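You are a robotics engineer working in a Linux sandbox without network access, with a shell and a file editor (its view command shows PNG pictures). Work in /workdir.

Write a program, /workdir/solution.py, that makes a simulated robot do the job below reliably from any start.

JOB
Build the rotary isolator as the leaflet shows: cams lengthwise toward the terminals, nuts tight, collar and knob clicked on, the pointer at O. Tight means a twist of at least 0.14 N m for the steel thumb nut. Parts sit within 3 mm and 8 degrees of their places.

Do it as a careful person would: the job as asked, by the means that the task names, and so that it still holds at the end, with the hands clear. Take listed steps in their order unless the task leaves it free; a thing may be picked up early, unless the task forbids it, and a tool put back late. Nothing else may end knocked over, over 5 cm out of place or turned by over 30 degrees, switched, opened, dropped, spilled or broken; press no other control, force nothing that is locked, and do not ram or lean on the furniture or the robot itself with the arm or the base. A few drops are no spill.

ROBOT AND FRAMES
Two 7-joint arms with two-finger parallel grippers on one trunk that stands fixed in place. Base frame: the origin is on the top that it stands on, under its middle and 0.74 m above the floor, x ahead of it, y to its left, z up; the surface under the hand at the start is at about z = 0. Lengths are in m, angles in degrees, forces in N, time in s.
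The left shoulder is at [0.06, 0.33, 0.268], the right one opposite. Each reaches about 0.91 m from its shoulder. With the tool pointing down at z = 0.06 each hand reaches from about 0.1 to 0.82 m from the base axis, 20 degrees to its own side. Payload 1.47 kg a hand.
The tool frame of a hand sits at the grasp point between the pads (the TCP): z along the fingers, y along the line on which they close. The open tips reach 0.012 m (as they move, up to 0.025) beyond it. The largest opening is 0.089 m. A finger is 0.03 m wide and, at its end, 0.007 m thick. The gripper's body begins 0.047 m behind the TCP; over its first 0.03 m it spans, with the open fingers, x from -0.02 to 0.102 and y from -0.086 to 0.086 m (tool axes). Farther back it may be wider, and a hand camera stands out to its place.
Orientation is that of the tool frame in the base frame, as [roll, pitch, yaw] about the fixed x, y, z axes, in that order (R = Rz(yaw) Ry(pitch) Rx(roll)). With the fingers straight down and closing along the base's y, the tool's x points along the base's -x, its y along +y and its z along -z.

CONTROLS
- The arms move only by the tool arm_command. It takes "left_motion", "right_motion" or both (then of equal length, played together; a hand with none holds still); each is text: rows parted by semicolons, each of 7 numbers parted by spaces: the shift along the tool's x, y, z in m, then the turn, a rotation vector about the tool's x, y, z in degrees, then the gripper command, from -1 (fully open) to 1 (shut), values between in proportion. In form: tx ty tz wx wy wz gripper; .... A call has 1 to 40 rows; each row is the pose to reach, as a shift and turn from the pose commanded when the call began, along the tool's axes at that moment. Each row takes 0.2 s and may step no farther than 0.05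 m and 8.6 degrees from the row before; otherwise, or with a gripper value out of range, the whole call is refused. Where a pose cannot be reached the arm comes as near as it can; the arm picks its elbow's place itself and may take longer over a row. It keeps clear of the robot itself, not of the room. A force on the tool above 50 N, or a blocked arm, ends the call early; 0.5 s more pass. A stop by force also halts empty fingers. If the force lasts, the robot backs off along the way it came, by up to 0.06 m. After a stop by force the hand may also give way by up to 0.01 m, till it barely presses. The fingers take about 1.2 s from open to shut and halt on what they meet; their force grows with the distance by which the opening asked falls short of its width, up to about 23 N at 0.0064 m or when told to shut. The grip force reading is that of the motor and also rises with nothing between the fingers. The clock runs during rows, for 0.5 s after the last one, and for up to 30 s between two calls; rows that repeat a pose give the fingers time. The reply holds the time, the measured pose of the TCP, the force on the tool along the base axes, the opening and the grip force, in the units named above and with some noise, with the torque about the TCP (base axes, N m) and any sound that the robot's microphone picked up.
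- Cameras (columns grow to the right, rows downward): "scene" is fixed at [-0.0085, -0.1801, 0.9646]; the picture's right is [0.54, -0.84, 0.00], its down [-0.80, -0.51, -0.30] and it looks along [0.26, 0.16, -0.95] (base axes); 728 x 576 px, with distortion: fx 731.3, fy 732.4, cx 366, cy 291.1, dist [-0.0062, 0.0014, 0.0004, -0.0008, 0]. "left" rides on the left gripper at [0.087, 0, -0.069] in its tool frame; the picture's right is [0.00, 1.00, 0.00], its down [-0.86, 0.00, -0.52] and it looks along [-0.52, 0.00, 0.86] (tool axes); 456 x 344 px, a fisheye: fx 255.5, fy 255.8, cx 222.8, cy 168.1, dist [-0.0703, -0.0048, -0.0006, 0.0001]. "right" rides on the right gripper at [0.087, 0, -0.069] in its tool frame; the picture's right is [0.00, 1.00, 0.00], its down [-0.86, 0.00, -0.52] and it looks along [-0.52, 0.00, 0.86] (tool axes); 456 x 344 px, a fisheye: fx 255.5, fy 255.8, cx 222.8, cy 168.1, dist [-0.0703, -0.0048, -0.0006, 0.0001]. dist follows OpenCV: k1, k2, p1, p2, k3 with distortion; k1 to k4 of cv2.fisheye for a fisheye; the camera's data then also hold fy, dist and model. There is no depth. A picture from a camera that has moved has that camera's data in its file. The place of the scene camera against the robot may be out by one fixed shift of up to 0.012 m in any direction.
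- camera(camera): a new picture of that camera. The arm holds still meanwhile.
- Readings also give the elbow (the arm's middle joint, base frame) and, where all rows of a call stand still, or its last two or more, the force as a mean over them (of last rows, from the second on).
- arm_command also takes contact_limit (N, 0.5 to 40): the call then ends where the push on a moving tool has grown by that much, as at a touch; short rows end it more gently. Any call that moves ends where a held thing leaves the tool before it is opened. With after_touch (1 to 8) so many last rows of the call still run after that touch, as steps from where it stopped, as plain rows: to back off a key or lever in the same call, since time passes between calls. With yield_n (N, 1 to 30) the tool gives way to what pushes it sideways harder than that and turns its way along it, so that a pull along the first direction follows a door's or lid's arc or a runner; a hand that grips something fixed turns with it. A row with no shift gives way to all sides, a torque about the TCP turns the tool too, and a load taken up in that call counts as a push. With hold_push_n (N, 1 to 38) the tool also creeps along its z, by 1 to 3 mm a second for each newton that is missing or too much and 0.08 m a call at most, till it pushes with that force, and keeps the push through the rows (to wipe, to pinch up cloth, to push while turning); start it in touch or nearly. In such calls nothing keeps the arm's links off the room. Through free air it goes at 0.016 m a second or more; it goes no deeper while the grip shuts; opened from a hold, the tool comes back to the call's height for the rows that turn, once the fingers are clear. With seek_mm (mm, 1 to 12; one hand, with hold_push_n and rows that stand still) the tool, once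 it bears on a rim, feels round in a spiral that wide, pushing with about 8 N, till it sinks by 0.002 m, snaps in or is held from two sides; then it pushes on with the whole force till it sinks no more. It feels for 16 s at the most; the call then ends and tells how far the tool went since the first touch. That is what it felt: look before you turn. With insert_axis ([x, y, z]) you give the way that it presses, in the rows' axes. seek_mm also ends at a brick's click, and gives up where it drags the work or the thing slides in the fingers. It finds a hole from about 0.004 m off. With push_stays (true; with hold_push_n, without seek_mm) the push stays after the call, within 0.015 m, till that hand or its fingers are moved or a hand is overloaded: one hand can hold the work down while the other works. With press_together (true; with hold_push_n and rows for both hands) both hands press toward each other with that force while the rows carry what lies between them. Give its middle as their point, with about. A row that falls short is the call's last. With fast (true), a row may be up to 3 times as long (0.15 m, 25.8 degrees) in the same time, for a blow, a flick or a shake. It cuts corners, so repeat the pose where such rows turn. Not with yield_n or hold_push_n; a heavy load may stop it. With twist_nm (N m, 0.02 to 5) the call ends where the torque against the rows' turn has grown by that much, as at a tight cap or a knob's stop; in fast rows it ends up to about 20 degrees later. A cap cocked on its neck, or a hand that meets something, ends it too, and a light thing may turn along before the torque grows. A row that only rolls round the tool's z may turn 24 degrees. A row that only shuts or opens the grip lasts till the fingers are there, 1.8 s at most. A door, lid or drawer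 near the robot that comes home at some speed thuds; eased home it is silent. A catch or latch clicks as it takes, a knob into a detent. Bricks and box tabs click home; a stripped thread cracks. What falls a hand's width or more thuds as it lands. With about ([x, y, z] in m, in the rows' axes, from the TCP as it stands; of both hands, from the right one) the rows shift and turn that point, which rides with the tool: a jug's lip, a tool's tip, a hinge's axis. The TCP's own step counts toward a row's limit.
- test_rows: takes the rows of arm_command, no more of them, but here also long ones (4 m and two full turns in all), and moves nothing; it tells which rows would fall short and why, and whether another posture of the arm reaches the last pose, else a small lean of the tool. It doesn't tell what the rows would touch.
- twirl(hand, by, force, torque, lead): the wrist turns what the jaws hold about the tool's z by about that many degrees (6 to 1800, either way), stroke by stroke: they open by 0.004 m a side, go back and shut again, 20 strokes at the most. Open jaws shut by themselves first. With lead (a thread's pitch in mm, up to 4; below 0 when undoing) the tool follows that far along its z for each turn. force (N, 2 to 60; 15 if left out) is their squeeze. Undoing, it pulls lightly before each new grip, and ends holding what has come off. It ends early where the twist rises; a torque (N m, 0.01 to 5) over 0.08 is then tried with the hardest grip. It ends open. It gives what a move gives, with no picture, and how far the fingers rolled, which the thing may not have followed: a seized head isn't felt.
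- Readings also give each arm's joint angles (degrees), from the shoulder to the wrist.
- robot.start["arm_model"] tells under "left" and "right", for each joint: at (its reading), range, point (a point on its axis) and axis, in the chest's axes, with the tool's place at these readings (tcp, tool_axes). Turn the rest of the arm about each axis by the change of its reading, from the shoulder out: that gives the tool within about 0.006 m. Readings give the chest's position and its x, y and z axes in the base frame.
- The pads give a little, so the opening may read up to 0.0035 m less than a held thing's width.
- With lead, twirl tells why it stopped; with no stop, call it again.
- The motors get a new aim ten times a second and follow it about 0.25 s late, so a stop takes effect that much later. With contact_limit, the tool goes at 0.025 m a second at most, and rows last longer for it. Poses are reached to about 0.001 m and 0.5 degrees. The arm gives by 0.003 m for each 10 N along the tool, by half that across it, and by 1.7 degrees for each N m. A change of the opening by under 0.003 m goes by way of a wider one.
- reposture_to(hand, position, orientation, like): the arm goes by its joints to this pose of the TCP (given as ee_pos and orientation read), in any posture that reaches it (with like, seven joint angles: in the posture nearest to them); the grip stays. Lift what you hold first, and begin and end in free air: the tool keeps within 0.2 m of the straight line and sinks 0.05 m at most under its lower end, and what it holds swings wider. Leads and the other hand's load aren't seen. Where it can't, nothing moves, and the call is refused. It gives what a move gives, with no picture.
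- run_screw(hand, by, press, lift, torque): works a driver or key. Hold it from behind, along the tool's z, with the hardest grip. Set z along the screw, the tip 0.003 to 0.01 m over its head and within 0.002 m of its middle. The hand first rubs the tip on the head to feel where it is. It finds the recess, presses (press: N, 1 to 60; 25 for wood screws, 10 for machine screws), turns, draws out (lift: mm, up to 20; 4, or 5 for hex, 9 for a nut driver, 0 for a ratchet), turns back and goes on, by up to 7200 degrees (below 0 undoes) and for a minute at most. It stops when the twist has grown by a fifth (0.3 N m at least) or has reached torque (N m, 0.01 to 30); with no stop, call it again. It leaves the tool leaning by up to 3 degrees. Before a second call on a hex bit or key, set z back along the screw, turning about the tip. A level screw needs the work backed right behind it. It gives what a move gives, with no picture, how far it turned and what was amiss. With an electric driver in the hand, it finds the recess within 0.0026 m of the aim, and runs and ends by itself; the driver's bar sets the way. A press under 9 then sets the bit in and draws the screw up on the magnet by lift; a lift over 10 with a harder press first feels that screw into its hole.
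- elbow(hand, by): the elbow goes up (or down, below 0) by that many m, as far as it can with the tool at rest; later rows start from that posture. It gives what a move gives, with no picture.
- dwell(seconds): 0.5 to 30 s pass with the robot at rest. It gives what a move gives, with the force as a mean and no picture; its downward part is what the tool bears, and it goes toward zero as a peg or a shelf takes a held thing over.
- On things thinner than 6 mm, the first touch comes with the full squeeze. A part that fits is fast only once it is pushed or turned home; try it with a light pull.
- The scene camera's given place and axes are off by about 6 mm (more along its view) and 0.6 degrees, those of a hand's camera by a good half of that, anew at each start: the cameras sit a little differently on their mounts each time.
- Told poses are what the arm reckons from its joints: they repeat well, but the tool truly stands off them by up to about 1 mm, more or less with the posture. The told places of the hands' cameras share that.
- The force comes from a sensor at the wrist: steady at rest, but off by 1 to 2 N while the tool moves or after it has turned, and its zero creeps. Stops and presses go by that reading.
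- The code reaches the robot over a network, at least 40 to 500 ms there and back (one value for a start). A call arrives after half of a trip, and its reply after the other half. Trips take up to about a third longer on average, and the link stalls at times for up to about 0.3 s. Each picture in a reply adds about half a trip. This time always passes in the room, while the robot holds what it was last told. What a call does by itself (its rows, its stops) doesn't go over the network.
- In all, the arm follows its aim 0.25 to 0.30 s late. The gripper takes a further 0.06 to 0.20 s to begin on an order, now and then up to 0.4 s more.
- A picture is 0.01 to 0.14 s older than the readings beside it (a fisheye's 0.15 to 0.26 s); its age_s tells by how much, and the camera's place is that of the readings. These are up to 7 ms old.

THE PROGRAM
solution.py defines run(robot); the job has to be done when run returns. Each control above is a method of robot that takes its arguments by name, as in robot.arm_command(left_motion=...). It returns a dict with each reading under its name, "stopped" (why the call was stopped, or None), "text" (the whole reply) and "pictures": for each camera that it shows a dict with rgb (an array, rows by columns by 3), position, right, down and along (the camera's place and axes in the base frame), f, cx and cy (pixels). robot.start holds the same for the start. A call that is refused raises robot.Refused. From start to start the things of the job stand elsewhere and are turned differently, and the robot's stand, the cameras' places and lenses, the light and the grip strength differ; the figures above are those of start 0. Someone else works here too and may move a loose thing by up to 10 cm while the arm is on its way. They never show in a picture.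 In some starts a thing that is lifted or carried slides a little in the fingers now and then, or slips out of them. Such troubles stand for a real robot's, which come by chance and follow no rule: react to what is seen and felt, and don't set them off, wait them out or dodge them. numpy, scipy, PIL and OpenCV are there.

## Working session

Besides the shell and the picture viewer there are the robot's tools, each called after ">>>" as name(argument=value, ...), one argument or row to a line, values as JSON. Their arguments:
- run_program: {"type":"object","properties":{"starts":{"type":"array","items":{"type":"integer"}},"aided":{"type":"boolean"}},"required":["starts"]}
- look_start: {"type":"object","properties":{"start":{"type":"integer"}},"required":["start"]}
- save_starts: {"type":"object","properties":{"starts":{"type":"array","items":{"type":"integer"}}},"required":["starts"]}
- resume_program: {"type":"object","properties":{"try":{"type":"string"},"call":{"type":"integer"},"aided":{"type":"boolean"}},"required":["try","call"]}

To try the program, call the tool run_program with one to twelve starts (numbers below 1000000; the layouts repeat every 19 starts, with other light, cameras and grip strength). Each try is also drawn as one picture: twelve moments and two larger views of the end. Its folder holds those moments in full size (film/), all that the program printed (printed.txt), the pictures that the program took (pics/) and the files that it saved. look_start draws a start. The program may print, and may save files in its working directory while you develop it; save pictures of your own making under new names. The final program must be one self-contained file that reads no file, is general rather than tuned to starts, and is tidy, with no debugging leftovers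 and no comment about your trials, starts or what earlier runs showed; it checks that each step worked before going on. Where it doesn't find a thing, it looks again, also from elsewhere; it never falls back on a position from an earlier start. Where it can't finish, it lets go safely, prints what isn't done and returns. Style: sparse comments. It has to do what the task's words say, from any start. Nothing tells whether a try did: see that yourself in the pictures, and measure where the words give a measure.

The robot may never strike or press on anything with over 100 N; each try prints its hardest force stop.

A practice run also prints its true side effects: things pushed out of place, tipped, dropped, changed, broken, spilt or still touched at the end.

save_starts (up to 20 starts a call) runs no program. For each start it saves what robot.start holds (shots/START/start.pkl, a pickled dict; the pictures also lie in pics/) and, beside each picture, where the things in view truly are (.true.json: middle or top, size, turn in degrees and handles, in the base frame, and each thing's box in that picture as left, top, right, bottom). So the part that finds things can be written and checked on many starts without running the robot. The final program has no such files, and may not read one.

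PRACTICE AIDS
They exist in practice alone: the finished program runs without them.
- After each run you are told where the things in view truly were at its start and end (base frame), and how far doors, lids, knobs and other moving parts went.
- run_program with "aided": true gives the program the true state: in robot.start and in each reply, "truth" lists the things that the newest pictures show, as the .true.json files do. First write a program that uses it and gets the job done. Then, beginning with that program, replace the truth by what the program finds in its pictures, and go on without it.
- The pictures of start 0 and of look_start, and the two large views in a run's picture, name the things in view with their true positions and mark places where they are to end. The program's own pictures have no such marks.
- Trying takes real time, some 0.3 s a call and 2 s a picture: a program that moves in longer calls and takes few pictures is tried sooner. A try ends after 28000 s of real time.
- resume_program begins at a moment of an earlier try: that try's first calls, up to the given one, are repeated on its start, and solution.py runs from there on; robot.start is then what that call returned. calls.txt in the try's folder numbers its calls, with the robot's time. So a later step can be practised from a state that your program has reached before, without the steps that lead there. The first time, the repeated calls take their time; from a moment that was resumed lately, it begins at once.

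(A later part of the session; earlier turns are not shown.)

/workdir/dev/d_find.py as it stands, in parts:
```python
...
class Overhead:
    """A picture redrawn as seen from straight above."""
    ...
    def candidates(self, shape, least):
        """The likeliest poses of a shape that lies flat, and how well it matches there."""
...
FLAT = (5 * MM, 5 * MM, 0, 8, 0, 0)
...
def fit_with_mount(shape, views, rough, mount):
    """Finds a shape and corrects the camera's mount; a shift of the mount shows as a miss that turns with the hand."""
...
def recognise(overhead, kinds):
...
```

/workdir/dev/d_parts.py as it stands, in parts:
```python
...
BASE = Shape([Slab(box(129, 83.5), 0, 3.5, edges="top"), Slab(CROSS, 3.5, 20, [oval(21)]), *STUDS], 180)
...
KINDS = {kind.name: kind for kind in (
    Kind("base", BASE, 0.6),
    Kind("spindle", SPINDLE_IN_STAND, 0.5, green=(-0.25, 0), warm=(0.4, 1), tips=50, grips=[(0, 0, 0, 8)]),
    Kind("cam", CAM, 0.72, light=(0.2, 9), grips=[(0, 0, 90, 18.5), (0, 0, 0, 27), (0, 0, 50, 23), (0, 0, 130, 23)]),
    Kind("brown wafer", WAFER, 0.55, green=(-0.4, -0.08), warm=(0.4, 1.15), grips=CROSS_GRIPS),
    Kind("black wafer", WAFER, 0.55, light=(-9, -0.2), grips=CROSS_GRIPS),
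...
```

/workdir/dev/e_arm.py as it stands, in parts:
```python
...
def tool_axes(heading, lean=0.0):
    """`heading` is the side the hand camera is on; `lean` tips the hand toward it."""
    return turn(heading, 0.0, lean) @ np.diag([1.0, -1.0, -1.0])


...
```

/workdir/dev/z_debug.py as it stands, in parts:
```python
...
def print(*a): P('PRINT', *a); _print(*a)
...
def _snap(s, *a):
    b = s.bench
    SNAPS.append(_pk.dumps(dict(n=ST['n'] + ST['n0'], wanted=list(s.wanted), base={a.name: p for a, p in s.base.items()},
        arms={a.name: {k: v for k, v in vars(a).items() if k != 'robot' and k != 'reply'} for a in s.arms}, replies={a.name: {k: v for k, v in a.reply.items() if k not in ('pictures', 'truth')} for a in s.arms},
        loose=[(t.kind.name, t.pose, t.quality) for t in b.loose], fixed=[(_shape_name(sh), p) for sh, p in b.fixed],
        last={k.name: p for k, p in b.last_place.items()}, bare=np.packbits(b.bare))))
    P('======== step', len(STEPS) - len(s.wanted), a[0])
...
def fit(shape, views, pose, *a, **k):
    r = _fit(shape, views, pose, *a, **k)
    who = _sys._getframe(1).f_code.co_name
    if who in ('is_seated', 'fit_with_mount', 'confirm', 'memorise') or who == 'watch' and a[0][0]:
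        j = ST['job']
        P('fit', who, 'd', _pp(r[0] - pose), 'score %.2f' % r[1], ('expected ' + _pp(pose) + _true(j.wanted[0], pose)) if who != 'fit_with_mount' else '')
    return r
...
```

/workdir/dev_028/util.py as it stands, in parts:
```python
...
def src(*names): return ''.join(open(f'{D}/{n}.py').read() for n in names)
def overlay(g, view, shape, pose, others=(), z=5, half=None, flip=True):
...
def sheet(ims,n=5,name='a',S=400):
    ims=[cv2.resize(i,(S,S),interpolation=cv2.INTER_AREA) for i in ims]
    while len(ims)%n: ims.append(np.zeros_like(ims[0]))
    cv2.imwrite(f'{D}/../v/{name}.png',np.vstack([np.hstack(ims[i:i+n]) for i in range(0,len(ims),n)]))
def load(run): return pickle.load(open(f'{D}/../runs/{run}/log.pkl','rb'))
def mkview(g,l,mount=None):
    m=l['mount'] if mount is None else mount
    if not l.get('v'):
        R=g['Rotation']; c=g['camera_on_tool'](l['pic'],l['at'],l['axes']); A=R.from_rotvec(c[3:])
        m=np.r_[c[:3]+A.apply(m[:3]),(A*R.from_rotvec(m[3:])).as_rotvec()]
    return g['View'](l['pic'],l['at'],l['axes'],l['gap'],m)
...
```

>>> run_program(
  starts=[37,38,39,40,41,42,43,44,45,46],
  aided=true,
)

```text
start 37: the program ran to its end; ended at 93 s after 59 calls; force stops 0; side effects: none; picture: runs/031_start37/film.png
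truly, at the start (base frame, m): square spindle middle [0.415, 0.005, 0.046], turned -90.0 degrees; brown contact wafer middle [0.418, 0.384, 0.007], turned 5.0 degrees; white cam middle [0.304, -0.001, 0.007], turned 93.0 degrees; black contact wafer middle [0.203, 0.119, 0.007], turned -68.0 degrees; white cam middle [0.141, 0.034, 0.007], turned 174.0 degrees; grey contact wafer middle [0.26, 0.321, 0.007], turned 47.0 degrees; white cam middle [0.245, -0.192, 0.007], turned 105.0 degrees; top plate middle [0.437, 0.209, 0.004], turned 129.0 degrees; brass bush middle [0.166, 0.228, 0.008], turned -174.0 degrees; steel thumb nut middle [0.356, -0.094, 0.007], turned -87.0 degrees; steel thumb nut middle [0.291, -0.142, 0.007], turned -174.0 degrees; orange collar middle [0.435, -0.071, 0.011], turned -46.0 degrees; red pointer knob middle [0.364, -0.177, 0.016], turned -87.0 degrees; detent hub middle [0.325, 0.12, 0.012], turned to 0.0 degrees (shut 0.0, open 90.0); leaflet middle [0.606, 0.121, 0.133], turned -90.0 degrees; red lead middle [0.342, -0.28, 0.003]
truly, at the end (base frame, m): square spindle middle [0.415, 0.005, 0.046], turned -90.0 degrees; brown contact wafer middle [0.418, 0.384, 0.007], turned 5.0 degrees; white cam middle [0.304, -0.001, 0.007], turned 93.0 degrees; black contact wafer middle [0.203, 0.119, 0.007], turned -68.0 degrees; white cam middle [0.141, 0.034, 0.007], turned 174.0 degrees; grey contact wafer middle [0.26, 0.321, 0.007], turned 47.0 degrees; white cam middle [0.245, -0.192, 0.007], turned 105.0 degrees; top plate middle [0.437, 0.209, 0.004], turned 129.0 degrees; brass bush middle [0.166, 0.228, 0.008], turned -174.0 degrees; steel thumb nut middle [0.356, -0.094, 0.007], turned -87.0 degrees; steel thumb nut middle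 [0.291, -0.142, 0.007], turned -174.0 degrees; orange collar middle [0.435, -0.071, 0.011], turned -46.0 degrees; red pointer knob middle [0.364, -0.177, 0.016], turned -87.0 degrees; detent hub middle [0.325, 0.12, 0.012], turned to 0.0 degrees (shut 0.0, open 90.0); leaflet middle [0.606, 0.121, 0.133], turned -90.0 degrees; red plug middle [0.223, -0.256, 0.006], turned -90.0 degrees
truly, parts that move: detent hub turns from 0 (shut) to 90 (open) degrees: 0 at the start, 0 to 0 on the way, 0 at the end
Traceback (most recent call last):
  File "solution.py", line 1847, in run
    try: _run(Spy(robot))
         ~~~~^^^^^^^^^^^^
  File "solution.py", line 1757, in run
    job.build()
    ~~~~~~~~~^^
  File "solution.py", line 1743, in build
    self.fit_part(*step)
    ~~~~~~~~~~~~~^^^^^^^
  File "solution.py", line 1809, in g
    if before: before(self, *a, **k)
               ~~~~~~^^^^^^^^^^^^^^^
  File "solution.py", line 1818, in _snap
    SNAPS.append(_pk.dumps(dict(n=ST['n'] + ST['n0'], wanted=list(s.wanted), base={a.name: p for a, p in s.base.items()},
                 ~~~~~~~~~^^^^^^^^^^^^^^^^^^^^^^^^^^^^^^^^^^^^^^^^^^^^^^^^^^^^^^^^^^^^^^^^^^^^^^^^^^^^^^^^^^^^^^^^^^^^^^^
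_pickle.PicklingError: Can't pickle <class '<run_path>.Bench'>: import of module '<run_path>' failed

start 38: the program ran to its end; ended at 93 s after 59 calls; force stops 0; side effects: none; picture: runs/031_start38/film.png
truly, at the start (base frame, m): square spindle middle [0.415, -0.095, 0.046], turned -90.0 degrees; brown contact wafer middle [0.369, 0.249, 0.007], turned -178.0 degrees; white cam middle [0.191, -0.058, 0.007], turned -138.0 degrees; black contact wafer middle [0.297, 0.155, 0.007], turned 25.0 degrees; white cam middle [0.29, -0.19, 0.007], turned 110.0 degrees; grey contact wafer middle [0.421, 0.067, 0.007], turned -77.0 degrees; white cam middle [0.293, -0.262, 0.007], turned 85.0 degrees; top plate middle [0.089, 0.215, 0.004], turned 91.0 degrees; brass bush middle [0.202, 0.083, 0.008], turned -123.0 degrees; steel thumb nut middle [0.301, -0.089, 0.007], turned -51.0 degrees; steel thumb nut middle [0.242, -0.085, 0.007], turned 40.0 degrees; orange collar middle [0.389, -0.184, 0.011], turned -107.0 degrees; red pointer knob middle [0.365, -0.298, 0.016], turned -79.0 degrees; wiring chart middle [0.559, -0.69, 0.133], turned -90.0 degrees; yellow lead middle [0.342, -0.478, 0.003]; red lead middle [0.342, -0.38, 0.003]
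truly, at the end (base frame, m): square spindle middle [0.415, -0.095, 0.046], turned -90.0 degrees; brown contact wafer middle [0.369, 0.249, 0.007], turned -178.0 degrees; white cam middle [0.191, -0.058, 0.007], turned -138.0 degrees; black contact wafer middle [0.297, 0.155, 0.007], turned 25.0 degrees; white cam middle [0.29, -0.19, 0.007], turned 110.0 degrees; grey contact wafer middle [0.421, 0.067, 0.007], turned -77.0 degrees; white cam middle [0.293, -0.262, 0.007], turned 85.0 degrees; top plate middle [0.089, 0.215, 0.004], turned 91.0 degrees; brass bush middle [0.202, 0.083, 0.008], turned -123.0 degrees; steel thumb nut middle [0.301, -0.089, 0.007], turned -51.0 degrees; steel thumb nut middle [0.242, -0.085, 0.007], turned 40.0 degrees; orange collar middle [0.389, -0.184, 0.011], turned -107.0 degrees; red pointer knob middle [0.365, -0.298, 0.016], turned -79.0 degrees; detent hub middle [0.325, 0.02, 0.012], turned to 0.0 degrees (shut 0.0, open 90.0); leaflet middle [0.58, -0.022, 0.133], turned -92.0 degrees; red plug middle [0.223, -0.356, 0.006], turned -90.0 degrees
truly, parts that move: detent hub turns from 0 (shut) to 90 (open) degrees: 0 at the start, 0 to 0 on the way, 0 at the end
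Traceback (most recent call last):
  File "solution.py", line 1847, in run
    try: _run(Spy(robot))
         ~~~~^^^^^^^^^^^^
  File "solution.py", line 1757, in run
    job.build()
    ~~~~~~~~~^^
  File "solution.py", line 1743, in build
    self.fit_part(*step)
    ~~~~~~~~~~~~~^^^^^^^
  File "solution.py", line 1809, in g
    if before: before(self, *a, **k)
               ~~~~~~^^^^^^^^^^^^^^^
  File "solution.py", line 1818, in _snap
    SNAPS.append(_pk.dumps(dict(n=ST['n'] + ST['n0'], wanted=list(s.wanted), base={a.name: p for a, p in s.base.items()},
                 ~~~~~~~~~^^^^^^^^^^^^^^^^^^^^^^^^^^^^^^^^^^^^^^^^^^^^^^^^^^^^^^^^^^^^^^^^^^^^^^^^^^^^^^^^^^^^^^^^^^^^^^^
_pickle.PicklingError: Can't pickle <class '<run_path>.Bench'>: import of module '<run_path>' failed

start 39: the program ran to its end; ended at 88 s after 59 calls; force stops 0; side effects: none; picture: runs/031_start39/film.png
truly, at the start (base frame, m): square spindle middle [0.415, -0.095, 0.046], turned -90.0 degrees; brown contact wafer middle [0.412, 0.281, 0.007], turned -118.0 degrees; white cam middle [0.17, -0.049, 0.007], turned 155.0 degrees; black contact wafer middle [0.203, 0.313, 0.007], turned 53.0 degrees; white cam middle [0.164, -0.096, 0.007], turned -53.0 degrees; grey contact wafer middle [0.234, -0.012, 0.007], turned -88.0 degrees; white cam middle [0.096, -0.232, 0.007], turned 109.0 degrees; top plate middle [0.425, 0.1, 0.004], turned 155.0 degrees; brass bush middle [0.123, 0.17, 0.008], turned 4.0 degrees; steel thumb nut middle [0.359, -0.159, 0.007], turned 144.0 degrees; steel thumb nut middle [0.428, -0.313, 0.007], turned 103.0 degrees; orange collar middle [0.43, -0.18, 0.011], turned -76.0 degrees; red pointer knob middle [0.297, -0.144,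 0.016], turned 14.0 degrees; red lead middle [0.342, -0.38, 0.003]; detent hub middle [0.325, 0.02, 0.012], turned to 0.0 degrees (shut 0.0, open 90.0); leaflet middle [0.619, 0.032, 0.133], turned -88.0 degrees
truly, at the end (base frame, m): square spindle middle [0.415, -0.095, 0.046], turned -90.0 degrees; brown contact wafer middle [0.412, 0.281, 0.007], turned -118.0 degrees; white cam middle [0.17, -0.049, 0.007], turned 155.0 degrees; black contact wafer middle [0.203, 0.313, 0.007], turned 53.0 degrees; white cam middle [0.164, -0.096, 0.007], turned -53.0 degrees; grey contact wafer middle [0.234, -0.012, 0.007], turned -88.0 degrees; top plate middle [0.425, 0.1, 0.004], turned 155.0 degrees; brass bush middle [0.123, 0.17, 0.008], turned 4.0 degrees; steel thumb nut middle [0.359, -0.159, 0.007], turned 144.0 degrees; steel thumb nut middle [0.428, -0.313, 0.007], turned 103.0 degrees; orange collar middle [0.43, -0.18, 0.011], turned -76.0 degrees; red pointer knob middle [0.297, -0.144, 0.016], turned 14.0 degrees; detent hub middle [0.325, 0.02, 0.012], turned to 0.0 degrees (shut 0.0, open 90.0); leaflet middle [0.619, 0.032, 0.133], turned -88.0 degrees; red plug middle [0.223, -0.356, 0.006], turned -90.0 degrees; red lead middle [0.342, -0.38, 0.003]
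truly, parts that move: detent hub turns from 0 (shut) to 90 (open) degrees: 0 at the start, 0 to 0 on the way, 0 at the end
Traceback (most recent call last):
  File "solution.py", line 1847, in run
    try: _run(Spy(robot))
         ~~~~^^^^^^^^^^^^
  File "solution.py", line 1757, in run
    job.build()
    ~~~~~~~~~^^
  File "solution.py", line 1743, in build
    self.fit_part(*step)
    ~~~~~~~~~~~~~^^^^^^^
  File "solution.py", line 1809, in g
    if before: before(self, *a, **k)
               ~~~~~~^^^^^^^^^^^^^^^
  File "solution.py", line 1818, in _snap
    SNAPS.append(_pk.dumps(dict(n=ST['n'] + ST['n0'], wanted=list(s.wanted), base={a.name: p for a, p in s.base.items()},
                 ~~~~~~~~~^^^^^^^^^^^^^^^^^^^^^^^^^^^^^^^^^^^^^^^^^^^^^^^^^^^^^^^^^^^^^^^^^^^^^^^^^^^^^^^^^^^^^^^^^^^^^^^
_pickle.PicklingError: Can't pickle <class '<run_path>.Bench'>: import of module '<run_path>' failed

start 40: the program ran to its end; ended at 83 s after 59 calls; force stops 0; side effects: none; picture: runs/031_start40/film.png
truly, at the start (base frame, m): square spindle middle [0.415, 0.005, 0.046], turned -90.0 degrees; brown contact wafer middle [0.434, 0.336, 0.007], turned -3.0 degrees; white cam middle [0.311, -0.058, 0.007], turned -70.0 degrees; black contact wafer middle [0.184, 0.244, 0.007], turned -7.0 degrees; white cam middle [0.242, 0.001, 0.007], turned -73.0 degrees; grey contact wafer middle [0.448, 0.105, 0.007], turned -95.0 degrees; white cam middle [0.207, -0.116, 0.007], turned -143.0 degrees; top plate middle [0.188, 0.127, 0.004], turned 101.0 degrees; brass bush middle [0.099, 0.032, 0.008], turned 171.0 degrees; steel thumb nut middle [0.352, 0.016, 0.007], turned 64.0 degrees; steel thumb nut middle [0.314, -0.186, 0.007], turned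 -121.0 degrees; orange collar middle [0.411, -0.065, 0.011], turned -148.0 degrees; red pointer knob middle [0.389, -0.156, 0.016], turned -53.0 degrees; leaflet middle [0.61, 0.03, 0.133], turned -91.0 degrees; detent hub middle [0.325, 0.12, 0.012], turned to 0.0 degrees (shut 0.0, open 90.0); red lead middle [0.342, -0.28, 0.003]
truly, at the end (base frame, m): square spindle middle [0.415, 0.005, 0.046], turned -90.0 degrees; brown contact wafer middle [0.434, 0.336, 0.007], turned -3.0 degrees; white cam middle [0.311, -0.058, 0.007], turned -70.0 degrees; black contact wafer middle [0.184, 0.244, 0.007], turned -7.0 degrees; white cam middle [0.242, 0.001, 0.007], turned -73.0 degrees; grey contact wafer middle [0.448, 0.105, 0.007], turned -95.0 degrees; white cam middle [0.207, -0.116, 0.007], turned -143.0 degrees; top plate middle [0.188, 0.127, 0.004], turned 101.0 degrees; brass bush middle [0.099, 0.032, 0.008], turned 171.0 degrees; steel thumb nut middle [0.352, 0.016, 0.007], turned 64.0 degrees; steel thumb nut middle [0.314, -0.186, 0.007], turned -121.0 degrees; orange collar middle [0.411, -0.065, 0.011], turned -148.0 degrees; red pointer knob middle [0.389, -0.156, 0.016], turned -53.0 degrees; detent hub middle [0.325, 0.12, 0.012], turned to 0.0 degrees (shut 0.0, open 90.0); leaflet middle [0.61, 0.03, 0.133], turned -91.0 degrees; red plug middle [0.223, -0.256, 0.006], turned -90.0 degrees
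truly, parts that move: detent hub turns from 0 (shut) to 90 (open) degrees: 0 at the start, 0 to 0 on the way, 0 at the end
Traceback (most recent call last):
  File "solution.py", line 1847, in run
    try: _run(Spy(robot))
         ~~~~^^^^^^^^^^^^
  File "solution.py", line 1757, in run
    job.build()
    ~~~~~~~~~^^
  File "solution.py", line 1743, in build
    self.fit_part(*step)
    ~~~~~~~~~~~~~^^^^^^^
  File "solution.py", line 1809, in g
    if before: before(self, *a, **k)
               ~~~~~~^^^^^^^^^^^^^^^
  File "solution.py", line 1818, in _snap
    SNAPS.append(_pk.dumps(dict(n=ST['n'] + ST['n0'], wanted=list(s.wanted), base={a.name: p for a, p in s.base.items()},
                 ~~~~~~~~~^^^^^^^^^^^^^^^^^^^^^^^^^^^^^^^^^^^^^^^^^^^^^^^^^^^^^^^^^^^^^^^^^^^^^^^^^^^^^^^^^^^^^^^^^^^^^^^
_pickle.PicklingError: Can't pickle <class '<run_path>.Bench'>: import of module '<run_path>' failed

start 41: the program ran to its end; ended at 85 s after 59 calls; force stops 0; side effects: none; picture: runs/031_start41/film.png
truly, at the start (base frame, m): square spindle middle [0.415, 0.005, 0.046], turned -90.0 degrees; brown contact wafer middle [0.325, 0.426, 0.007], turned 120.0 degrees; white cam middle [0.261, 0.016, 0.007], turned -51.0 degrees; black contact wafer middle [0.19, 0.111, 0.007], turned 24.0 degrees; white cam middle [0.228, -0.061, 0.007], turned -139.0 degrees; grey contact wafer middle [0.257, 0.255, 0.007], turned -75.0 degrees; white cam middle [0.074, -0.075, 0.007], turned 113.0 degrees; top plate middle [0.439, 0.195, 0.004], turned 91.0 degrees; brass bush middle [0.11, 0.209, 0.008], turned -104.0 degrees; steel thumb nut middle [0.395, 0.051, 0.007], turned 176.0 degrees; steel thumb nut middle [0.274, -0.195, 0.007], turned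 119.0 degrees; orange collar middle [0.407, -0.074, 0.011], turned -7.0 degrees; red pointer knob middle [0.392, -0.207, 0.016], turned 0.0 degrees; leaflet middle [0.607, 0.057, 0.133], turned -87.0 degrees; detent hub middle [0.325, 0.12, 0.012], turned to 0.0 degrees (shut 0.0, open 90.0); red lead middle [0.342, -0.28, 0.003]
truly, at the end (base frame, m): square spindle middle [0.415, 0.005, 0.046], turned -90.0 degrees; brown contact wafer middle [0.325, 0.426, 0.007], turned 120.0 degrees; white cam middle [0.261, 0.016, 0.007], turned -51.0 degrees; black contact wafer middle [0.19, 0.111, 0.007], turned 24.0 degrees; white cam middle [0.228, -0.061, 0.007], turned -139.0 degrees; grey contact wafer middle [0.257, 0.255, 0.007], turned -75.0 degrees; white cam middle [0.074, -0.075, 0.007], turned 113.0 degrees; top plate middle [0.439, 0.195, 0.004], turned 91.0 degrees; brass bush middle [0.11, 0.209, 0.008], turned -104.0 degrees; steel thumb nut middle [0.395, 0.051, 0.007], turned 176.0 degrees; steel thumb nut middle [0.274, -0.195, 0.007], turned 119.0 degrees; orange collar middle [0.407, -0.074, 0.011], turned -7.0 degrees; red pointer knob middle [0.392, -0.207, 0.016], turned 0.0 degrees; detent hub middle [0.325, 0.12, 0.012], turned to 0.0 degrees (shut 0.0, open 90.0); leaflet middle [0.607, 0.057, 0.133], turned -87.0 degrees; red plug middle [0.223, -0.256, 0.006], turned -90.0 degrees
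truly, parts that move: detent hub turns from 0 (shut) to 90 (open) degrees: 0 at the start, 0 to 0 on the way, 0 at the end
Traceback (most recent call last):
  File "solution.py", line 1847, in run
    try: _run(Spy(robot))
         ~~~~^^^^^^^^^^^^
  File "solution.py", line 1757, in run
    job.build()
    ~~~~~~~~~^^
  File "solution.py", line 1743, in build
    self.fit_part(*step)
    ~~~~~~~~~~~~~^^^^^^^
  File "solution.py", line 1809, in g
    if before: before(self, *a, **k)
               ~~~~~~^^^^^^^^^^^^^^^
  File "solution.py", line 1818, in _snap
    SNAPS.append(_pk.dumps(dict(n=ST['n'] + ST['n0'], wanted=list(s.wanted), base={a.name: p for a, p in s.base.items()},
                 ~~~~~~~~~^^^^^^^^^^^^^^^^^^^^^^^^^^^^^^^^^^^^^^^^^^^^^^^^^^^^^^^^^^^^^^^^^^^^^^^^^^^^^^^^^^^^^^^^^^^^^^^
_pickle.PicklingError: Can't pickle <class '<run_path>.Bench'>: import of module '<run_path>' failed

start 42: the program ran to its end; ended at 52 s after 32 calls; force stops 0; side effects: none; picture: runs/031_start42/film.png
truly, at the start (base frame, m): square spindle middle [0.415, -0.145, 0.046], turned -90.0 degrees; brown contact wafer middle [0.341, 0.168, 0.007], turned 68.0 degrees; white cam middle [0.35, -0.175, 0.007], turned -97.0 degrees; black contact wafer middle [0.16, 0.155, 0.007], turned 33.0 degrees; white cam middle [0.185, -0.135, 0.007], turned -107.0 degrees; grey contact wafer middle [0.154, 0.008, 0.007], turned -9.0 degrees; white cam middle [0.126, -0.187, 0.007], turned -112.0 degrees; top plate middle [0.433, -0.028, 0.004], turned 85.0 degrees; brass bush middle [0.156, -0.06, 0.008], turned -93.0 degrees; steel thumb nut middle [0.269, -0.165, 0.007], turned -101.0 degrees; steel thumb nut middle [0.129, -0.239, 0.007],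 turned 58.0 degrees; orange collar middle [0.36, -0.286, 0.011], turned 178.0 degrees; red pointer knob middle [0.361, -0.361, 0.016], turned 122.0 degrees; leaflet middle [0.592, -0.058, 0.133], turned -92.0 degrees; red lead middle [0.342, -0.43, 0.003]; yellow lead middle [0.342, -0.528, 0.003]
truly, at the end (base frame, m): square spindle middle [0.415, -0.145, 0.046], turned -90.0 degrees; brown contact wafer middle [0.341, 0.168, 0.007], turned 68.0 degrees; white cam middle [0.35, -0.175, 0.007], turned -97.0 degrees; black contact wafer middle [0.16, 0.155, 0.007], turned 33.0 degrees; white cam middle [0.185, -0.135, 0.007], turned -107.0 degrees; grey contact wafer middle [0.154, 0.008, 0.007], turned -9.0 degrees; white cam middle [0.126, -0.187, 0.007], turned -112.0 degrees; top plate middle [0.433, -0.028, 0.004], turned 85.0 degrees; brass bush middle [0.156, -0.06, 0.008], turned -93.0 degrees; steel thumb nut middle [0.269, -0.165, 0.007], turned -101.0 degrees; steel thumb nut middle [0.129, -0.239, 0.007], turned 58.0 degrees; orange collar middle [0.36, -0.286, 0.011], turned 178.0 degrees; red pointer knob middle [0.361, -0.361, 0.016], turned 122.0 degrees; red plug middle [0.223, -0.406, 0.006], turned -90.0 degrees; red plug middle [0.223, -0.454, 0.006], turned -90.0 degrees; red lead middle [0.342, -0.43, 0.003]
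truly, parts that move: detent hub turns from 0 (shut) to 90 (open) degrees: 0 at the start, 0 to 0 on the way, 0 at the end
Stopped: the base was not seen clearly. Not done: spindle, cam, brown wafer, cam, black wafer, cam, grey wafer, top plate, bush, nut, nut, collar, knob.

start 43: the program ran to its end; ended at 49 s after 32 calls; force stops 0; side effects: none; picture: runs/031_start43/film.png
truly, at the start (base frame, m): square spindle middle [0.415, -0.195, 0.046], turned -90.0 degrees; brown contact wafer middle [0.414, 0.11, 0.007], turned 122.0 degrees; white cam middle [0.184, -0.28, 0.007], turned -145.0 degrees; black contact wafer middle [0.152, 0.183, 0.007], turned 72.0 degrees; white cam middle [0.158, -0.204, 0.007], turned 43.0 degrees; grey contact wafer middle [0.427, -0.025, 0.007], turned -172.0 degrees; white cam middle [0.181, -0.342, 0.007], turned 118.0 degrees; top plate middle [0.232, 0.047, 0.004], turned -161.0 degrees; brass bush middle [0.277, 0.119, 0.008], turned -32.0 degrees; steel thumb nut middle [0.294, -0.261, 0.007], turned -135.0 degrees; steel thumb nut middle [0.363, -0.268, 0.007], turned -17.0 degrees; orange collar middle [0.452, -0.272, 0.011], turned 30.0 degrees; red pointer knob middle [0.5, -0.417, 0.016], turned 145.0 degrees; leaflet middle [0.614, -0.097, 0.133], turned -88.0 degrees; detent hub middle [0.325, -0.08, 0.012], turned to 0.0 degrees (shut 0.0, open 90.0); red lead middle [0.342, -0.48, 0.003]
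truly, at the end (base frame, m): square spindle middle [0.415, -0.195, 0.046], turned -90.0 degrees; brown contact wafer middle [0.414, 0.11, 0.007], turned 122.0 degrees; white cam middle [0.184, -0.28, 0.007], turned -145.0 degrees; black contact wafer middle [0.152, 0.183, 0.007], turned 72.0 degrees; white cam middle [0.158, -0.204, 0.007], turned 43.0 degrees; grey contact wafer middle [0.427, -0.025, 0.007], turned -172.0 degrees; white cam middle [0.181, -0.342, 0.007], turned 118.0 degrees; top plate middle [0.232, 0.047, 0.004], turned -161.0 degrees; brass bush middle [0.277, 0.119, 0.008], turned -32.0 degrees; steel thumb nut middle [0.294, -0.261, 0.007], turned -135.0 degrees; steel thumb nut middle [0.363, -0.268, 0.007], turned -17.0 degrees; orange collar middle [0.452, -0.272, 0.011], turned 30.0 degrees; red pointer knob middle [0.5, -0.417, 0.016], turned 145.0 degrees; red plug middle [0.223, -0.456, 0.006], turned -90.0 degrees; red plug middle [0.223, -0.504, 0.006], turned -90.0 degrees; red lead middle [0.342, -0.48, 0.003]
truly, parts that move: detent hub turns from 0 (shut) to 90 (open) degrees: 0 at the start, 0 to 0 on the way, 0 at the end
Stopped: the base was not seen clearly. Not done: spindle, cam, brown wafer, cam, black wafer, cam, grey wafer, top plate, bush, nut, nut, collar, knob.

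start 44: the program ran to its end; ended at 124 s after 72 calls; force stops 0; side effects: none; picture: runs/031_start44/film.png
truly, at the start (base frame, m): square spindle middle [0.365, -0.145, 0.046], turned -90.0 degrees; brown contact wafer middle [0.419, 0.19, 0.007], turned 2.0 degrees; white cam middle [0.164, -0.159, 0.007], turned 160.0 degrees; black contact wafer middle [0.101, 0.214, 0.007], turned 57.0 degrees; white cam middle [0.083, -0.089, 0.007], turned -134.0 degrees; grey contact wafer middle [0.253, 0.217, 0.007], turned 24.0 degrees; white cam middle [0.227, -0.346, 0.007], turned 165.0 degrees; top plate middle [0.131, 0.065, 0.004], turned -164.0 degrees; brass bush middle [0.224, -0.145, 0.008], turned 106.0 degrees; steel thumb nut middle [0.208, -0.203, 0.007], turned -66.0 degrees; steel thumb nut middle [0.206, -0.271, 0.007], turned -44.0 degrees; orange collar middle [0.303, -0.268, 0.011], turned -36.0 degrees; red pointer knob middle [0.407, -0.266, 0.016], turned 123.0 degrees; leaflet middle [0.557, -0.116, 0.133], turned -88.0 degrees; red lead middle [0.292, -0.43, 0.003]; yellow lead middle [0.292, -0.528, 0.003]
truly, at the end (base frame, m): square spindle middle [0.365, -0.145, 0.046], turned -90.0 degrees; brown contact wafer middle [0.419, 0.19, 0.007], turned 2.0 degrees; white cam middle [0.164, -0.159, 0.007], turned 160.0 degrees; black contact wafer middle [0.101, 0.214, 0.007], turned 57.0 degrees; white cam middle [0.083, -0.089, 0.007], turned -134.0 degrees; grey contact wafer middle [0.253, 0.217, 0.007], turned 24.0 degrees; white cam middle [0.227, -0.346, 0.007], turned 165.0 degrees; top plate middle [0.131, 0.065, 0.004], turned -164.0 degrees; brass bush middle [0.224, -0.145, 0.008], turned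 106.0 degrees; steel thumb nut middle [0.208, -0.203, 0.007], turned -66.0 degrees; steel thumb nut middle [0.206, -0.271, 0.007], turned -44.0 degrees; orange collar middle [0.303, -0.268, 0.011], turned -36.0 degrees; red pointer knob middle [0.407, -0.266, 0.016], turned 123.0 degrees; detent hub middle [0.275, -0.03, 0.012], turned to 0.0 degrees (shut 0.0, open 90.0); leaflet middle [0.557, -0.116, 0.133], turned -88.0 degrees; red scrap tray middle [0.09, 0.63, 0.015], turned -90.0 degrees
truly, parts that move: detent hub turns from 0 (shut) to 90 (open) degrees: 0 at the start, 0 to 0 on the way, 0 at the end
Traceback (most recent call last):
  File "solution.py", line 1847, in run
    try: _run(Spy(robot))
         ~~~~^^^^^^^^^^^^
  File "solution.py", line 1757, in run
    job.build()
    ~~~~~~~~~^^
  File "solution.py", line 1743, in build
    self.fit_part(*step)
    ~~~~~~~~~~~~~^^^^^^^
  File "solution.py", line 1809, in g
    if before: before(self, *a, **k)
               ~~~~~~^^^^^^^^^^^^^^^
  File "solution.py", line 1818, in _snap
    SNAPS.append(_pk.dumps(dict(n=ST['n'] + ST['n0'], wanted=list(s.wanted), base={a.name: p for a, p in s.base.items()},
                 ~~~~~~~~~^^^^^^^^^^^^^^^^^^^^^^^^^^^^^^^^^^^^^^^^^^^^^^^^^^^^^^^^^^^^^^^^^^^^^^^^^^^^^^^^^^^^^^^^^^^^^^^
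_pickle.PicklingError: Can't pickle <class '<run_path>.Bench'>: import of module '<run_path>' failed

start 45: the program ran to its end; ended at 46 s after 32 calls; force stops 0; side effects: none; picture: runs/031_start45/film.png
truly, at the start (base frame, m): square spindle middle [0.415, -0.045, 0.046], turned -90.0 degrees; brown contact wafer middle [0.495, 0.35, 0.007], turned 141.0 degrees; white cam middle [0.16, 0.025, 0.007], turned -100.0 degrees; black contact wafer middle [0.228, 0.225, 0.007], turned 153.0 degrees; white cam middle [0.182, -0.093, 0.007], turned -6.0 degrees; grey contact wafer middle [0.3, 0.376, 0.007], turned -88.0 degrees; white cam middle [0.121, -0.244, 0.007], turned 100.0 degrees; top plate middle [0.442, 0.078, 0.004], turned 16.0 degrees; brass bush middle [0.224, 0.07, 0.008], turned 100.0 degrees; steel thumb nut middle [0.371, -0.136, 0.007], turned 135.0 degrees; steel thumb nut middle [0.349, -0.243, 0.007], turned 175.0 degrees; orange collar middle [0.282, -0.049, 0.011], turned -113.0 degrees; red pointer knob middle [0.423, -0.262, 0.016], turned -37.0 degrees; leaflet middle [0.615, 0.032, 0.133], turned -88.0 degrees; detent hub middle [0.325, 0.07, 0.012], turned to 0.0 degrees (shut 0.0, open 90.0); red lead middle [0.342, -0.33, 0.003]
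truly, at the end (base frame, m): square spindle middle [0.415, -0.045, 0.046], turned -90.0 degrees; brown contact wafer middle [0.495, 0.35, 0.007], turned 141.0 degrees; white cam middle [0.16, 0.025, 0.007], turned -100.0 degrees; black contact wafer middle [0.228, 0.225, 0.007], turned 153.0 degrees; white cam middle [0.182, -0.093, 0.007], turned -6.0 degrees; grey contact wafer middle [0.3, 0.376, 0.007], turned -88.0 degrees; white cam middle [0.121, -0.244, 0.007], turned 100.0 degrees; top plate middle [0.442, 0.078, 0.004], turned 16.0 degrees; brass bush middle [0.224, 0.07, 0.008], turned 100.0 degrees; steel thumb nut middle [0.371, -0.136, 0.007], turned 135.0 degrees; steel thumb nut middle [0.349, -0.243, 0.007], turned 175.0 degrees; orange collar middle [0.282, -0.049, 0.011], turned -113.0 degrees; red pointer knob middle [0.423, -0.262, 0.016], turned -37.0 degrees; yellow plug middle [0.223, -0.404, 0.006], turned -90.0 degrees; yellow plug middle [0.223, -0.452, 0.006], turned -90.0 degrees; yellow lead middle [0.342, -0.428, 0.003]
truly, parts that move: detent hub turns from 0 (shut) to 90 (open) degrees: 0 at the start, 0 to 0 on the way, 0 at the end
Stopped: the base was not seen clearly. Not done: spindle, cam, brown wafer, cam, black wafer, cam, grey wafer, top plate, bush, nut, nut, collar, knob.

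start 46: the program ran to its end; ended at 85 s after 59 calls; force stops 0; side effects: none; picture: runs/031_start46/film.png
truly, at the start (base frame, m): square spindle middle [0.415, -0.145, 0.046], turned -90.0 degrees; brown contact wafer middle [0.454, 0.183, 0.007], turned 86.0 degrees; white cam middle [0.25, -0.112, 0.007], turned 131.0 degrees; black contact wafer middle [0.172, 0.133, 0.007], turned -70.0 degrees; white cam middle [0.134, -0.13, 0.007], turned -90.0 degrees; grey contact wafer middle [0.284, 0.128, 0.007], turned 22.0 degrees; white cam middle [0.236, -0.279, 0.007], turned -47.0 degrees; top plate middle [0.177, -0.039, 0.004], turned 87.0 degrees; brass bush middle [0.407, -0.082, 0.008], turned -46.0 degrees; steel thumb nut middle [0.359, -0.163, 0.007], turned -140.0 degrees; steel thumb nut middle [0.307, -0.363, 0.007], turned 74.0 degrees; orange collar middle [0.34, -0.251, 0.011], turned 58.0 degrees; red pointer knob middle [0.369, -0.367, 0.016], turned -141.0 degrees; yellow lead middle [0.342, -0.528, 0.003]; red lead middle [0.342, -0.43, 0.003]; yellow plug middle [0.223, -0.504, 0.006], turned -90.0 degrees
truly, at the end (base frame, m): square spindle middle [0.415, -0.145, 0.046], turned -90.0 degrees; brown contact wafer middle [0.454, 0.183, 0.007], turned 86.0 degrees; white cam middle [0.25, -0.112, 0.007], turned 131.0 degrees; black contact wafer middle [0.172, 0.133, 0.007], turned -70.0 degrees; white cam middle [0.134, -0.13, 0.007], turned -90.0 degrees; grey contact wafer middle [0.284, 0.128, 0.007], turned 22.0 degrees; white cam middle [0.236, -0.279, 0.007], turned -47.0 degrees; top plate middle [0.177, -0.039, 0.004], turned 87.0 degrees; brass bush middle [0.407, -0.082, 0.008], turned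 -46.0 degrees; steel thumb nut middle [0.359, -0.163, 0.007], turned -140.0 degrees; steel thumb nut middle [0.307, -0.363, 0.007], turned 74.0 degrees; orange collar middle [0.34, -0.251, 0.011], turned 58.0 degrees; red pointer knob middle [0.369, -0.367, 0.016], turned -141.0 degrees; detent hub middle [0.325, -0.03, 0.012], turned to 0.0 degrees (shut 0.0, open 90.0); leaflet middle [0.573, -0.102, 0.133], turned -84.0 degrees; red plug middle [0.223, -0.406, 0.006], turned -90.0 degrees
truly, parts that move: detent hub turns from 0 (shut) to 90 (open) degrees: 0 at the start, 0 to 0 on the way, 0 at the end
Traceback (most recent call last):
  File "solution.py", line 1847, in run
    try: _run(Spy(robot))
         ~~~~^^^^^^^^^^^^
  File "solution.py", line 1757, in run
    job.build()
    ~~~~~~~~~^^
  File "solution.py", line 1743, in build
    self.fit_part(*step)
    ~~~~~~~~~~~~~^^^^^^^
  File "solution.py", line 1809, in g
    if before: before(self, *a, **k)
               ~~~~~~^^^^^^^^^^^^^^^
  File "solution.py", line 1818, in _snap
    SNAPS.append(_pk.dumps(dict(n=ST['n'] + ST['n0'], wanted=list(s.wanted), base={a.name: p for a, p in s.base.items()},
                 ~~~~~~~~~^^^^^^^^^^^^^^^^^^^^^^^^^^^^^^^^^^^^^^^^^^^^^^^^^^^^^^^^^^^^^^^^^^^^^^^^^^^^^^^^^^^^^^^^^^^^^^^
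_pickle.PicklingError: Can't pickle <class '<run_path>.Bench'>: import of module '<run_path>' failed
```

```bash
cd /workdir/dev; sed -i "s/if k != 'robot' and k != 'reply'/if k not in ('robot', 'reply', 'bench')/" z_debug.py; cd ../runs; for s in 42 43 45; do cat 031_start$s/out.txt | cut -c1-250; done; grep -h "fit_with_mount\|DETOUR" 031_start{37,38,39,40,41,44,46}/out.txt 030*/out.txt | cut -c1-200
```

```text
[29 42] fit fit_with_mount d [-0.6 -0.5  0. ] [0.4 0.  0. ] score 0.26 
[29 42] PRINT Stopped: the base was not seen clearly. Not done: spindle, cam, brown wafer, cam, black wafer, cam, grey wafer, top plate, bush, nut, nut, collar, knob.
[32 52] end; real 66 s, 9 pictures
[29 40] fit fit_with_mount d [-2.4 -1.6  0. ] [-0.3  0.   0. ] score 0.29 
[29 40] PRINT Stopped: the base was not seen clearly. Not done: spindle, cam, brown wafer, cam, black wafer, cam, grey wafer, top plate, bush, nut, nut, collar, knob.
[32 49] end; real 65 s, 9 pictures
[29 36] fit fit_with_mount d [-2.5  0.1  0. ] [0.5 0.  0. ] score 0.29 
[29 36] PRINT Stopped: the base was not seen clearly. Not done: spindle, cam, brown wafer, cam, black wafer, cam, grey wafer, top plate, bush, nut, nut, collar, knob.
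[32 46] end; real 66 s, 9 pictures
[29 38] fit fit_with_mount d [-0.3  1.6  0. ] [0.3 0.  0. ] score 0.81 
[59 93] fit fit_with_mount d [-0. -0.  0.] [0.2 0.  0. ] score 0.85 
[29 39] fit fit_with_mount d [-1.2 -0.1  0. ] [0.3 0.  0. ] score 0.83 
[59 92] fit fit_with_mount d [-0.2 -0.1  0. ] [0.1 0.  0. ] score 0.81 
[29 36] fit fit_with_mount d [0.5 0.3 0. ] [-0.2  0.   0. ] score 0.80 
[59 88] fit fit_with_mount d [ 0.4 -0.2  0. ] [0.7 0.  0. ] score 0.81 
[29 33] fit fit_with_mount d [-1.4 -0.6  0. ] [-0.2  0.   0. ] score 0.82 
[59 83] fit fit_with_mount d [-0.7 -0.2  0. ] [0.4 0.  0. ] score 0.82 
[29 34] fit fit_with_mount d [-1.1  0.9  0. ] [-0.2  0.   0. ] score 0.81 
[59 84] fit fit_with_mount d [-0.5  0.   0. ] [0.4 0.  0. ] score 0.83 
[42 74] fit fit_with_mount d [-0.3  0.2  0. ] [-0.3  0.   0. ] score 0.81 
[72 123] fit fit_with_mount d [ 0.  -0.2  0. ] [0.8 0.  0. ] score 0.82 
[29 36] fit fit_with_mount d [-0.9 -0.4  0. ] [0.3 0.  0. ] score 0.81 
[59 84] fit fit_with_mount d [ 0.3 -0.1  0. ] [0.3 0.  0. ] score 0.82 
[42 84] fit fit_with_mount d [0.1 0.  0. ] [-0.2  0.   0. ] score 0.84 
[72 139] fit fit_with_mount d [ 0.1 -0.2  0. ] [0.8 0.  0. ] score 0.81 
[29 37] fit fit_with_mount d [-1.7  0.4  0. ] [0.4 0.  0. ] score 0.78 
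[59 89] fit fit_with_mount d [-0.1 -0.   0. ] [-0.1  0.   0. ] score 0.81 
[29 44] fit fit_with_mount d [-0.8  0.2  0. ] [0.1 0.  0. ] score 0.80 
[59 101] fit fit_with_mount d [-1.5 -2.2  0. ] [-0.2  0.   0. ] score 0.81 
[45 77] fit fit_with_mount d [0.1 0.  0. ] [0.2 0.  0. ] score 0.82 
[75 127] fit fit_with_mount d [-0.1 -0.1  0. ] [0.1 0.  0. ] score 0.77 
[29 36] fit fit_with_mount d [-1.9 -2.5  0. ] [0.2 0.  0. ] score 0.80 
[59 84] fit fit_with_mount d [ 0.2 -0.2  0. ] [0.1 0.  0. ] score 0.81 
[29 34] fit fit_with_mount d [-0.5  0.1  0. ] [-0.2  0.   0. ] score 0.78 
[59 82] fit fit_with_mount d [-0.4 -0.1  0. ] [1.1 0.  0. ] score 0.80 
[29 34] fit fit_with_mount d [-1.3  0.2  0. ] [0.2 0.  0. ] score 0.82 
[59 81] fit fit_with_mount d [ 0.1 -0.1  0. ] [1. 0. 0.] score 0.78 
[45 86] fit fit_with_mount d [-0.3  0.3  0. ] [-0.2  0.   0. ] score 0.79 
[75 141] fit fit_with_mount d [-0.1 -0.   0. ] [0.2 0.  0. ] score 0.82 
[29 34] fit fit_with_mount d [ 0.1 -0.2  0. ] [0.2 0.  0. ] score 0.83 
[59 81] fit fit_with_mount d [-0.8  0.9  0. ] [-0.3  0.   0. ] score 0.82 
[42 75] fit fit_with_mount d [-0.7  1.2  0. ] [-0.6  0.   0. ] score 0.82 
[72 126] fit fit_with_mount d [-0.  -0.1  0. ] [0.8 0.  0. ] score 0.79 
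[29 35] fit fit_with_mount d [-0.1  0.3  0. ] [-0.7  0.   0. ] score 0.80 
[59 84] fit fit_with_mount d [ 0.2 -0.1  0. ] [0.5 0.  0. ] score 0.82 
[29 41] fit fit_with_mount d [-0.4  1.1  0. ] [-0.6  0.   0. ] score 0.82 
[59 94] fit fit_with_mount d [-1.6  0.3  0. ] [1.1 0.  0. ] score 0.83 
```

```bash
cd /workdir/dev; export OMP_NUM_THREADS=1 OPENBLAS_NUM_THREADS=1; cat > t32.py <<'EOF'
from util import *
import sys
g={}; exec(src('a_head','b_shapes','c_view','d_parts','d_find'),g); globals().update(g)
np.set_printoptions(precision=1,suppress=True,linewidth=200)
ims=[]
for run in ['031_start42','031_start43','031_start45']:
    L=load(run); C=[l for l in L if l['tag']=='calibrate']
    views=[mkview(g,l) for l in C]; mount=C[0]['mount'].copy()
    hub=[t for l in L for t in l['truth'] or [] if 'hub' in t['name']][0]['centre']
    v=mkview(g,L[4]); th=recognise(Overhead(v,v.eye-0.06*v.tool_axes[:,0],0.28),[KINDS['base']]); rough=th[0].pose
    print(run,hub,'rough',rough*[1e3,1e3,1e3,1,1,1],th[0].quality,mount*1000)
    for v in views:
        c=Overhead(v,rough,0.11).candidates(BASE,-9)[:2]
        print('  ',v.tool_at*1000,[(p*[1e3,1e3,1e3,1,1,1])[[0,1,3]].tolist().__repr__()[:0]+'%.1f %.1f %.0f m%.2f'%(p[0]*1e3,p[1]*1e3,p[3],m) for p,m in c],['%.1f %.1f %.1f s%.2f'%(q[0]*1e3,q[1]*1e3,q[3],s) for p,m in c for q,s in [fit(BASE,[v],p,FLAT)]])
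    p,s=fit_with_mount(BASE,views,rough,mount); print(p*[1e3,1e3,1e3,1,1,1],s,mount*1000)
    ims+=[overlay(g,v,BASE,p) for v in views]
sheet(ims,4)
EOF
python3 t32.py
```

```text
031_start42 [0.325, -0.03, 0.012] rough [324.3 -28.7   0.   89.5   0.    0. ] 1.2063248 [  87.3    1.5  -67.9 -427.1 -426.2 1526.9]
   [349.1 -28.8 129. ] ['328.6 -24.6 90 m0.71', '442.2 -51.4 80 m0.18'] ['328.8 -23.8 90.7 s0.13', '444.2 -53.5 84.0 s0.22']
   [374.  -28.4 129.7] ['329.2 -26.3 90 m0.72', '329.2 -108.3 90 m0.14'] ['327.4 -29.0 89.4 s0.42', '326.6 -105.8 89.5 s0.15']
   [324.7 -28.7 130.1] ['328.8 -26.0 90 m0.72', '317.7 -109.6 80 m0.13'] ['326.9 -28.7 89.4 s0.46', '318.5 -111.0 81.2 s0.10']
   [324.4 -28.7 129.7] ['328.5 -33.7 90 m0.74', '328.5 48.3 90 m0.15'] ['326.6 -31.1 89.9 s0.36', '327.0 46.8 89.6 s0.16']
[355.6 -36.    0.   89.9   0.    0. ] 0.2588404666282888 [ 119.9    8.2  -73.3 -424.1 -430.7 1523.1]
031_start43 [0.325, -0.08, 0.012] rough [323.  -76.9   0.   90.3   0.    0. ] 1.1720734 [  87.4   -0.7  -68.  -425.2 -425.4 1530.1]
   [348.5 -76.7 129.1] ['325.7 -85.3 90 m0.70', '440.8 -37.9 10 m0.17'] ['324.1 -86.2 90.1 s0.24', '438.9 -37.0 8.2 s0.16']
   [372.7 -76.7 130.3] ['323.1 -77.7 90 m0.68', '430.3 -65.1 100 m0.15'] ['324.6 -76.9 90.0 s0.23', '429.6 -65.2 101.9 s0.10']
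   [323.2 -77.2 130.3] ['324.3 -74.3 90 m0.69', '321.1 -156.3 80 m0.13'] ['326.8 -73.5 90.2 s0.24', '321.3 -156.4 80.0 s0.09']
   [323.2 -76.5 129.6] ['320.9 -82.0 90 m0.67', '396.6 -47.3 10 m0.15'] ['322.7 -82.2 91.7 s0.13', '395.0 -46.3 10.4 s0.13']
[340.3 -72.4   0.   90.    0.    0. ] 0.29129050008407836 [  79.3  -16.3  -77.  -422.7 -424.9 1528.5]
031_start45 [0.325, 0.07, 0.012] rough [328.9  70.7   0.   90.    0.    0. ] 1.1966821 [  87.5   -0.6  -68.3 -428.  -423.9 1528.7]
   [353.7  70.6 130.1] ['328.4 63.9 90 m0.72', '328.4 147.5 90 m0.14'] ['326.6 66.4 90.0 s0.35', '327.0 149.4 89.5 s0.09']
   [379.3  70.8 130. ] ['324.1 74.7 90 m0.69', '314.7 -5.7 70 m0.16'] ['325.7 73.9 90.2 s0.21', '314.8 -4.9 69.8 s0.13']
   [328.8  70.  129.8] ['328.6 65.5 90 m0.68', '308.1 -13.3 70 m0.15'] ['326.7 68.8 90.1 s0.37', '308.6 -12.9 69.7 s0.19']
   [329.1  70.9 130.2] ['328.4 65.7 90 m0.68', '309.4 -14.7 70 m0.17'] ['327.1 65.8 87.8 s0.16', '309.5 -15.1 68.4 s0.17']
[319.6  48.6   0.   90.4   0.    0. ] 0.2902429128547572 [ 111.     5.1  -77.1 -424.3 -421.4 1522.8]
```

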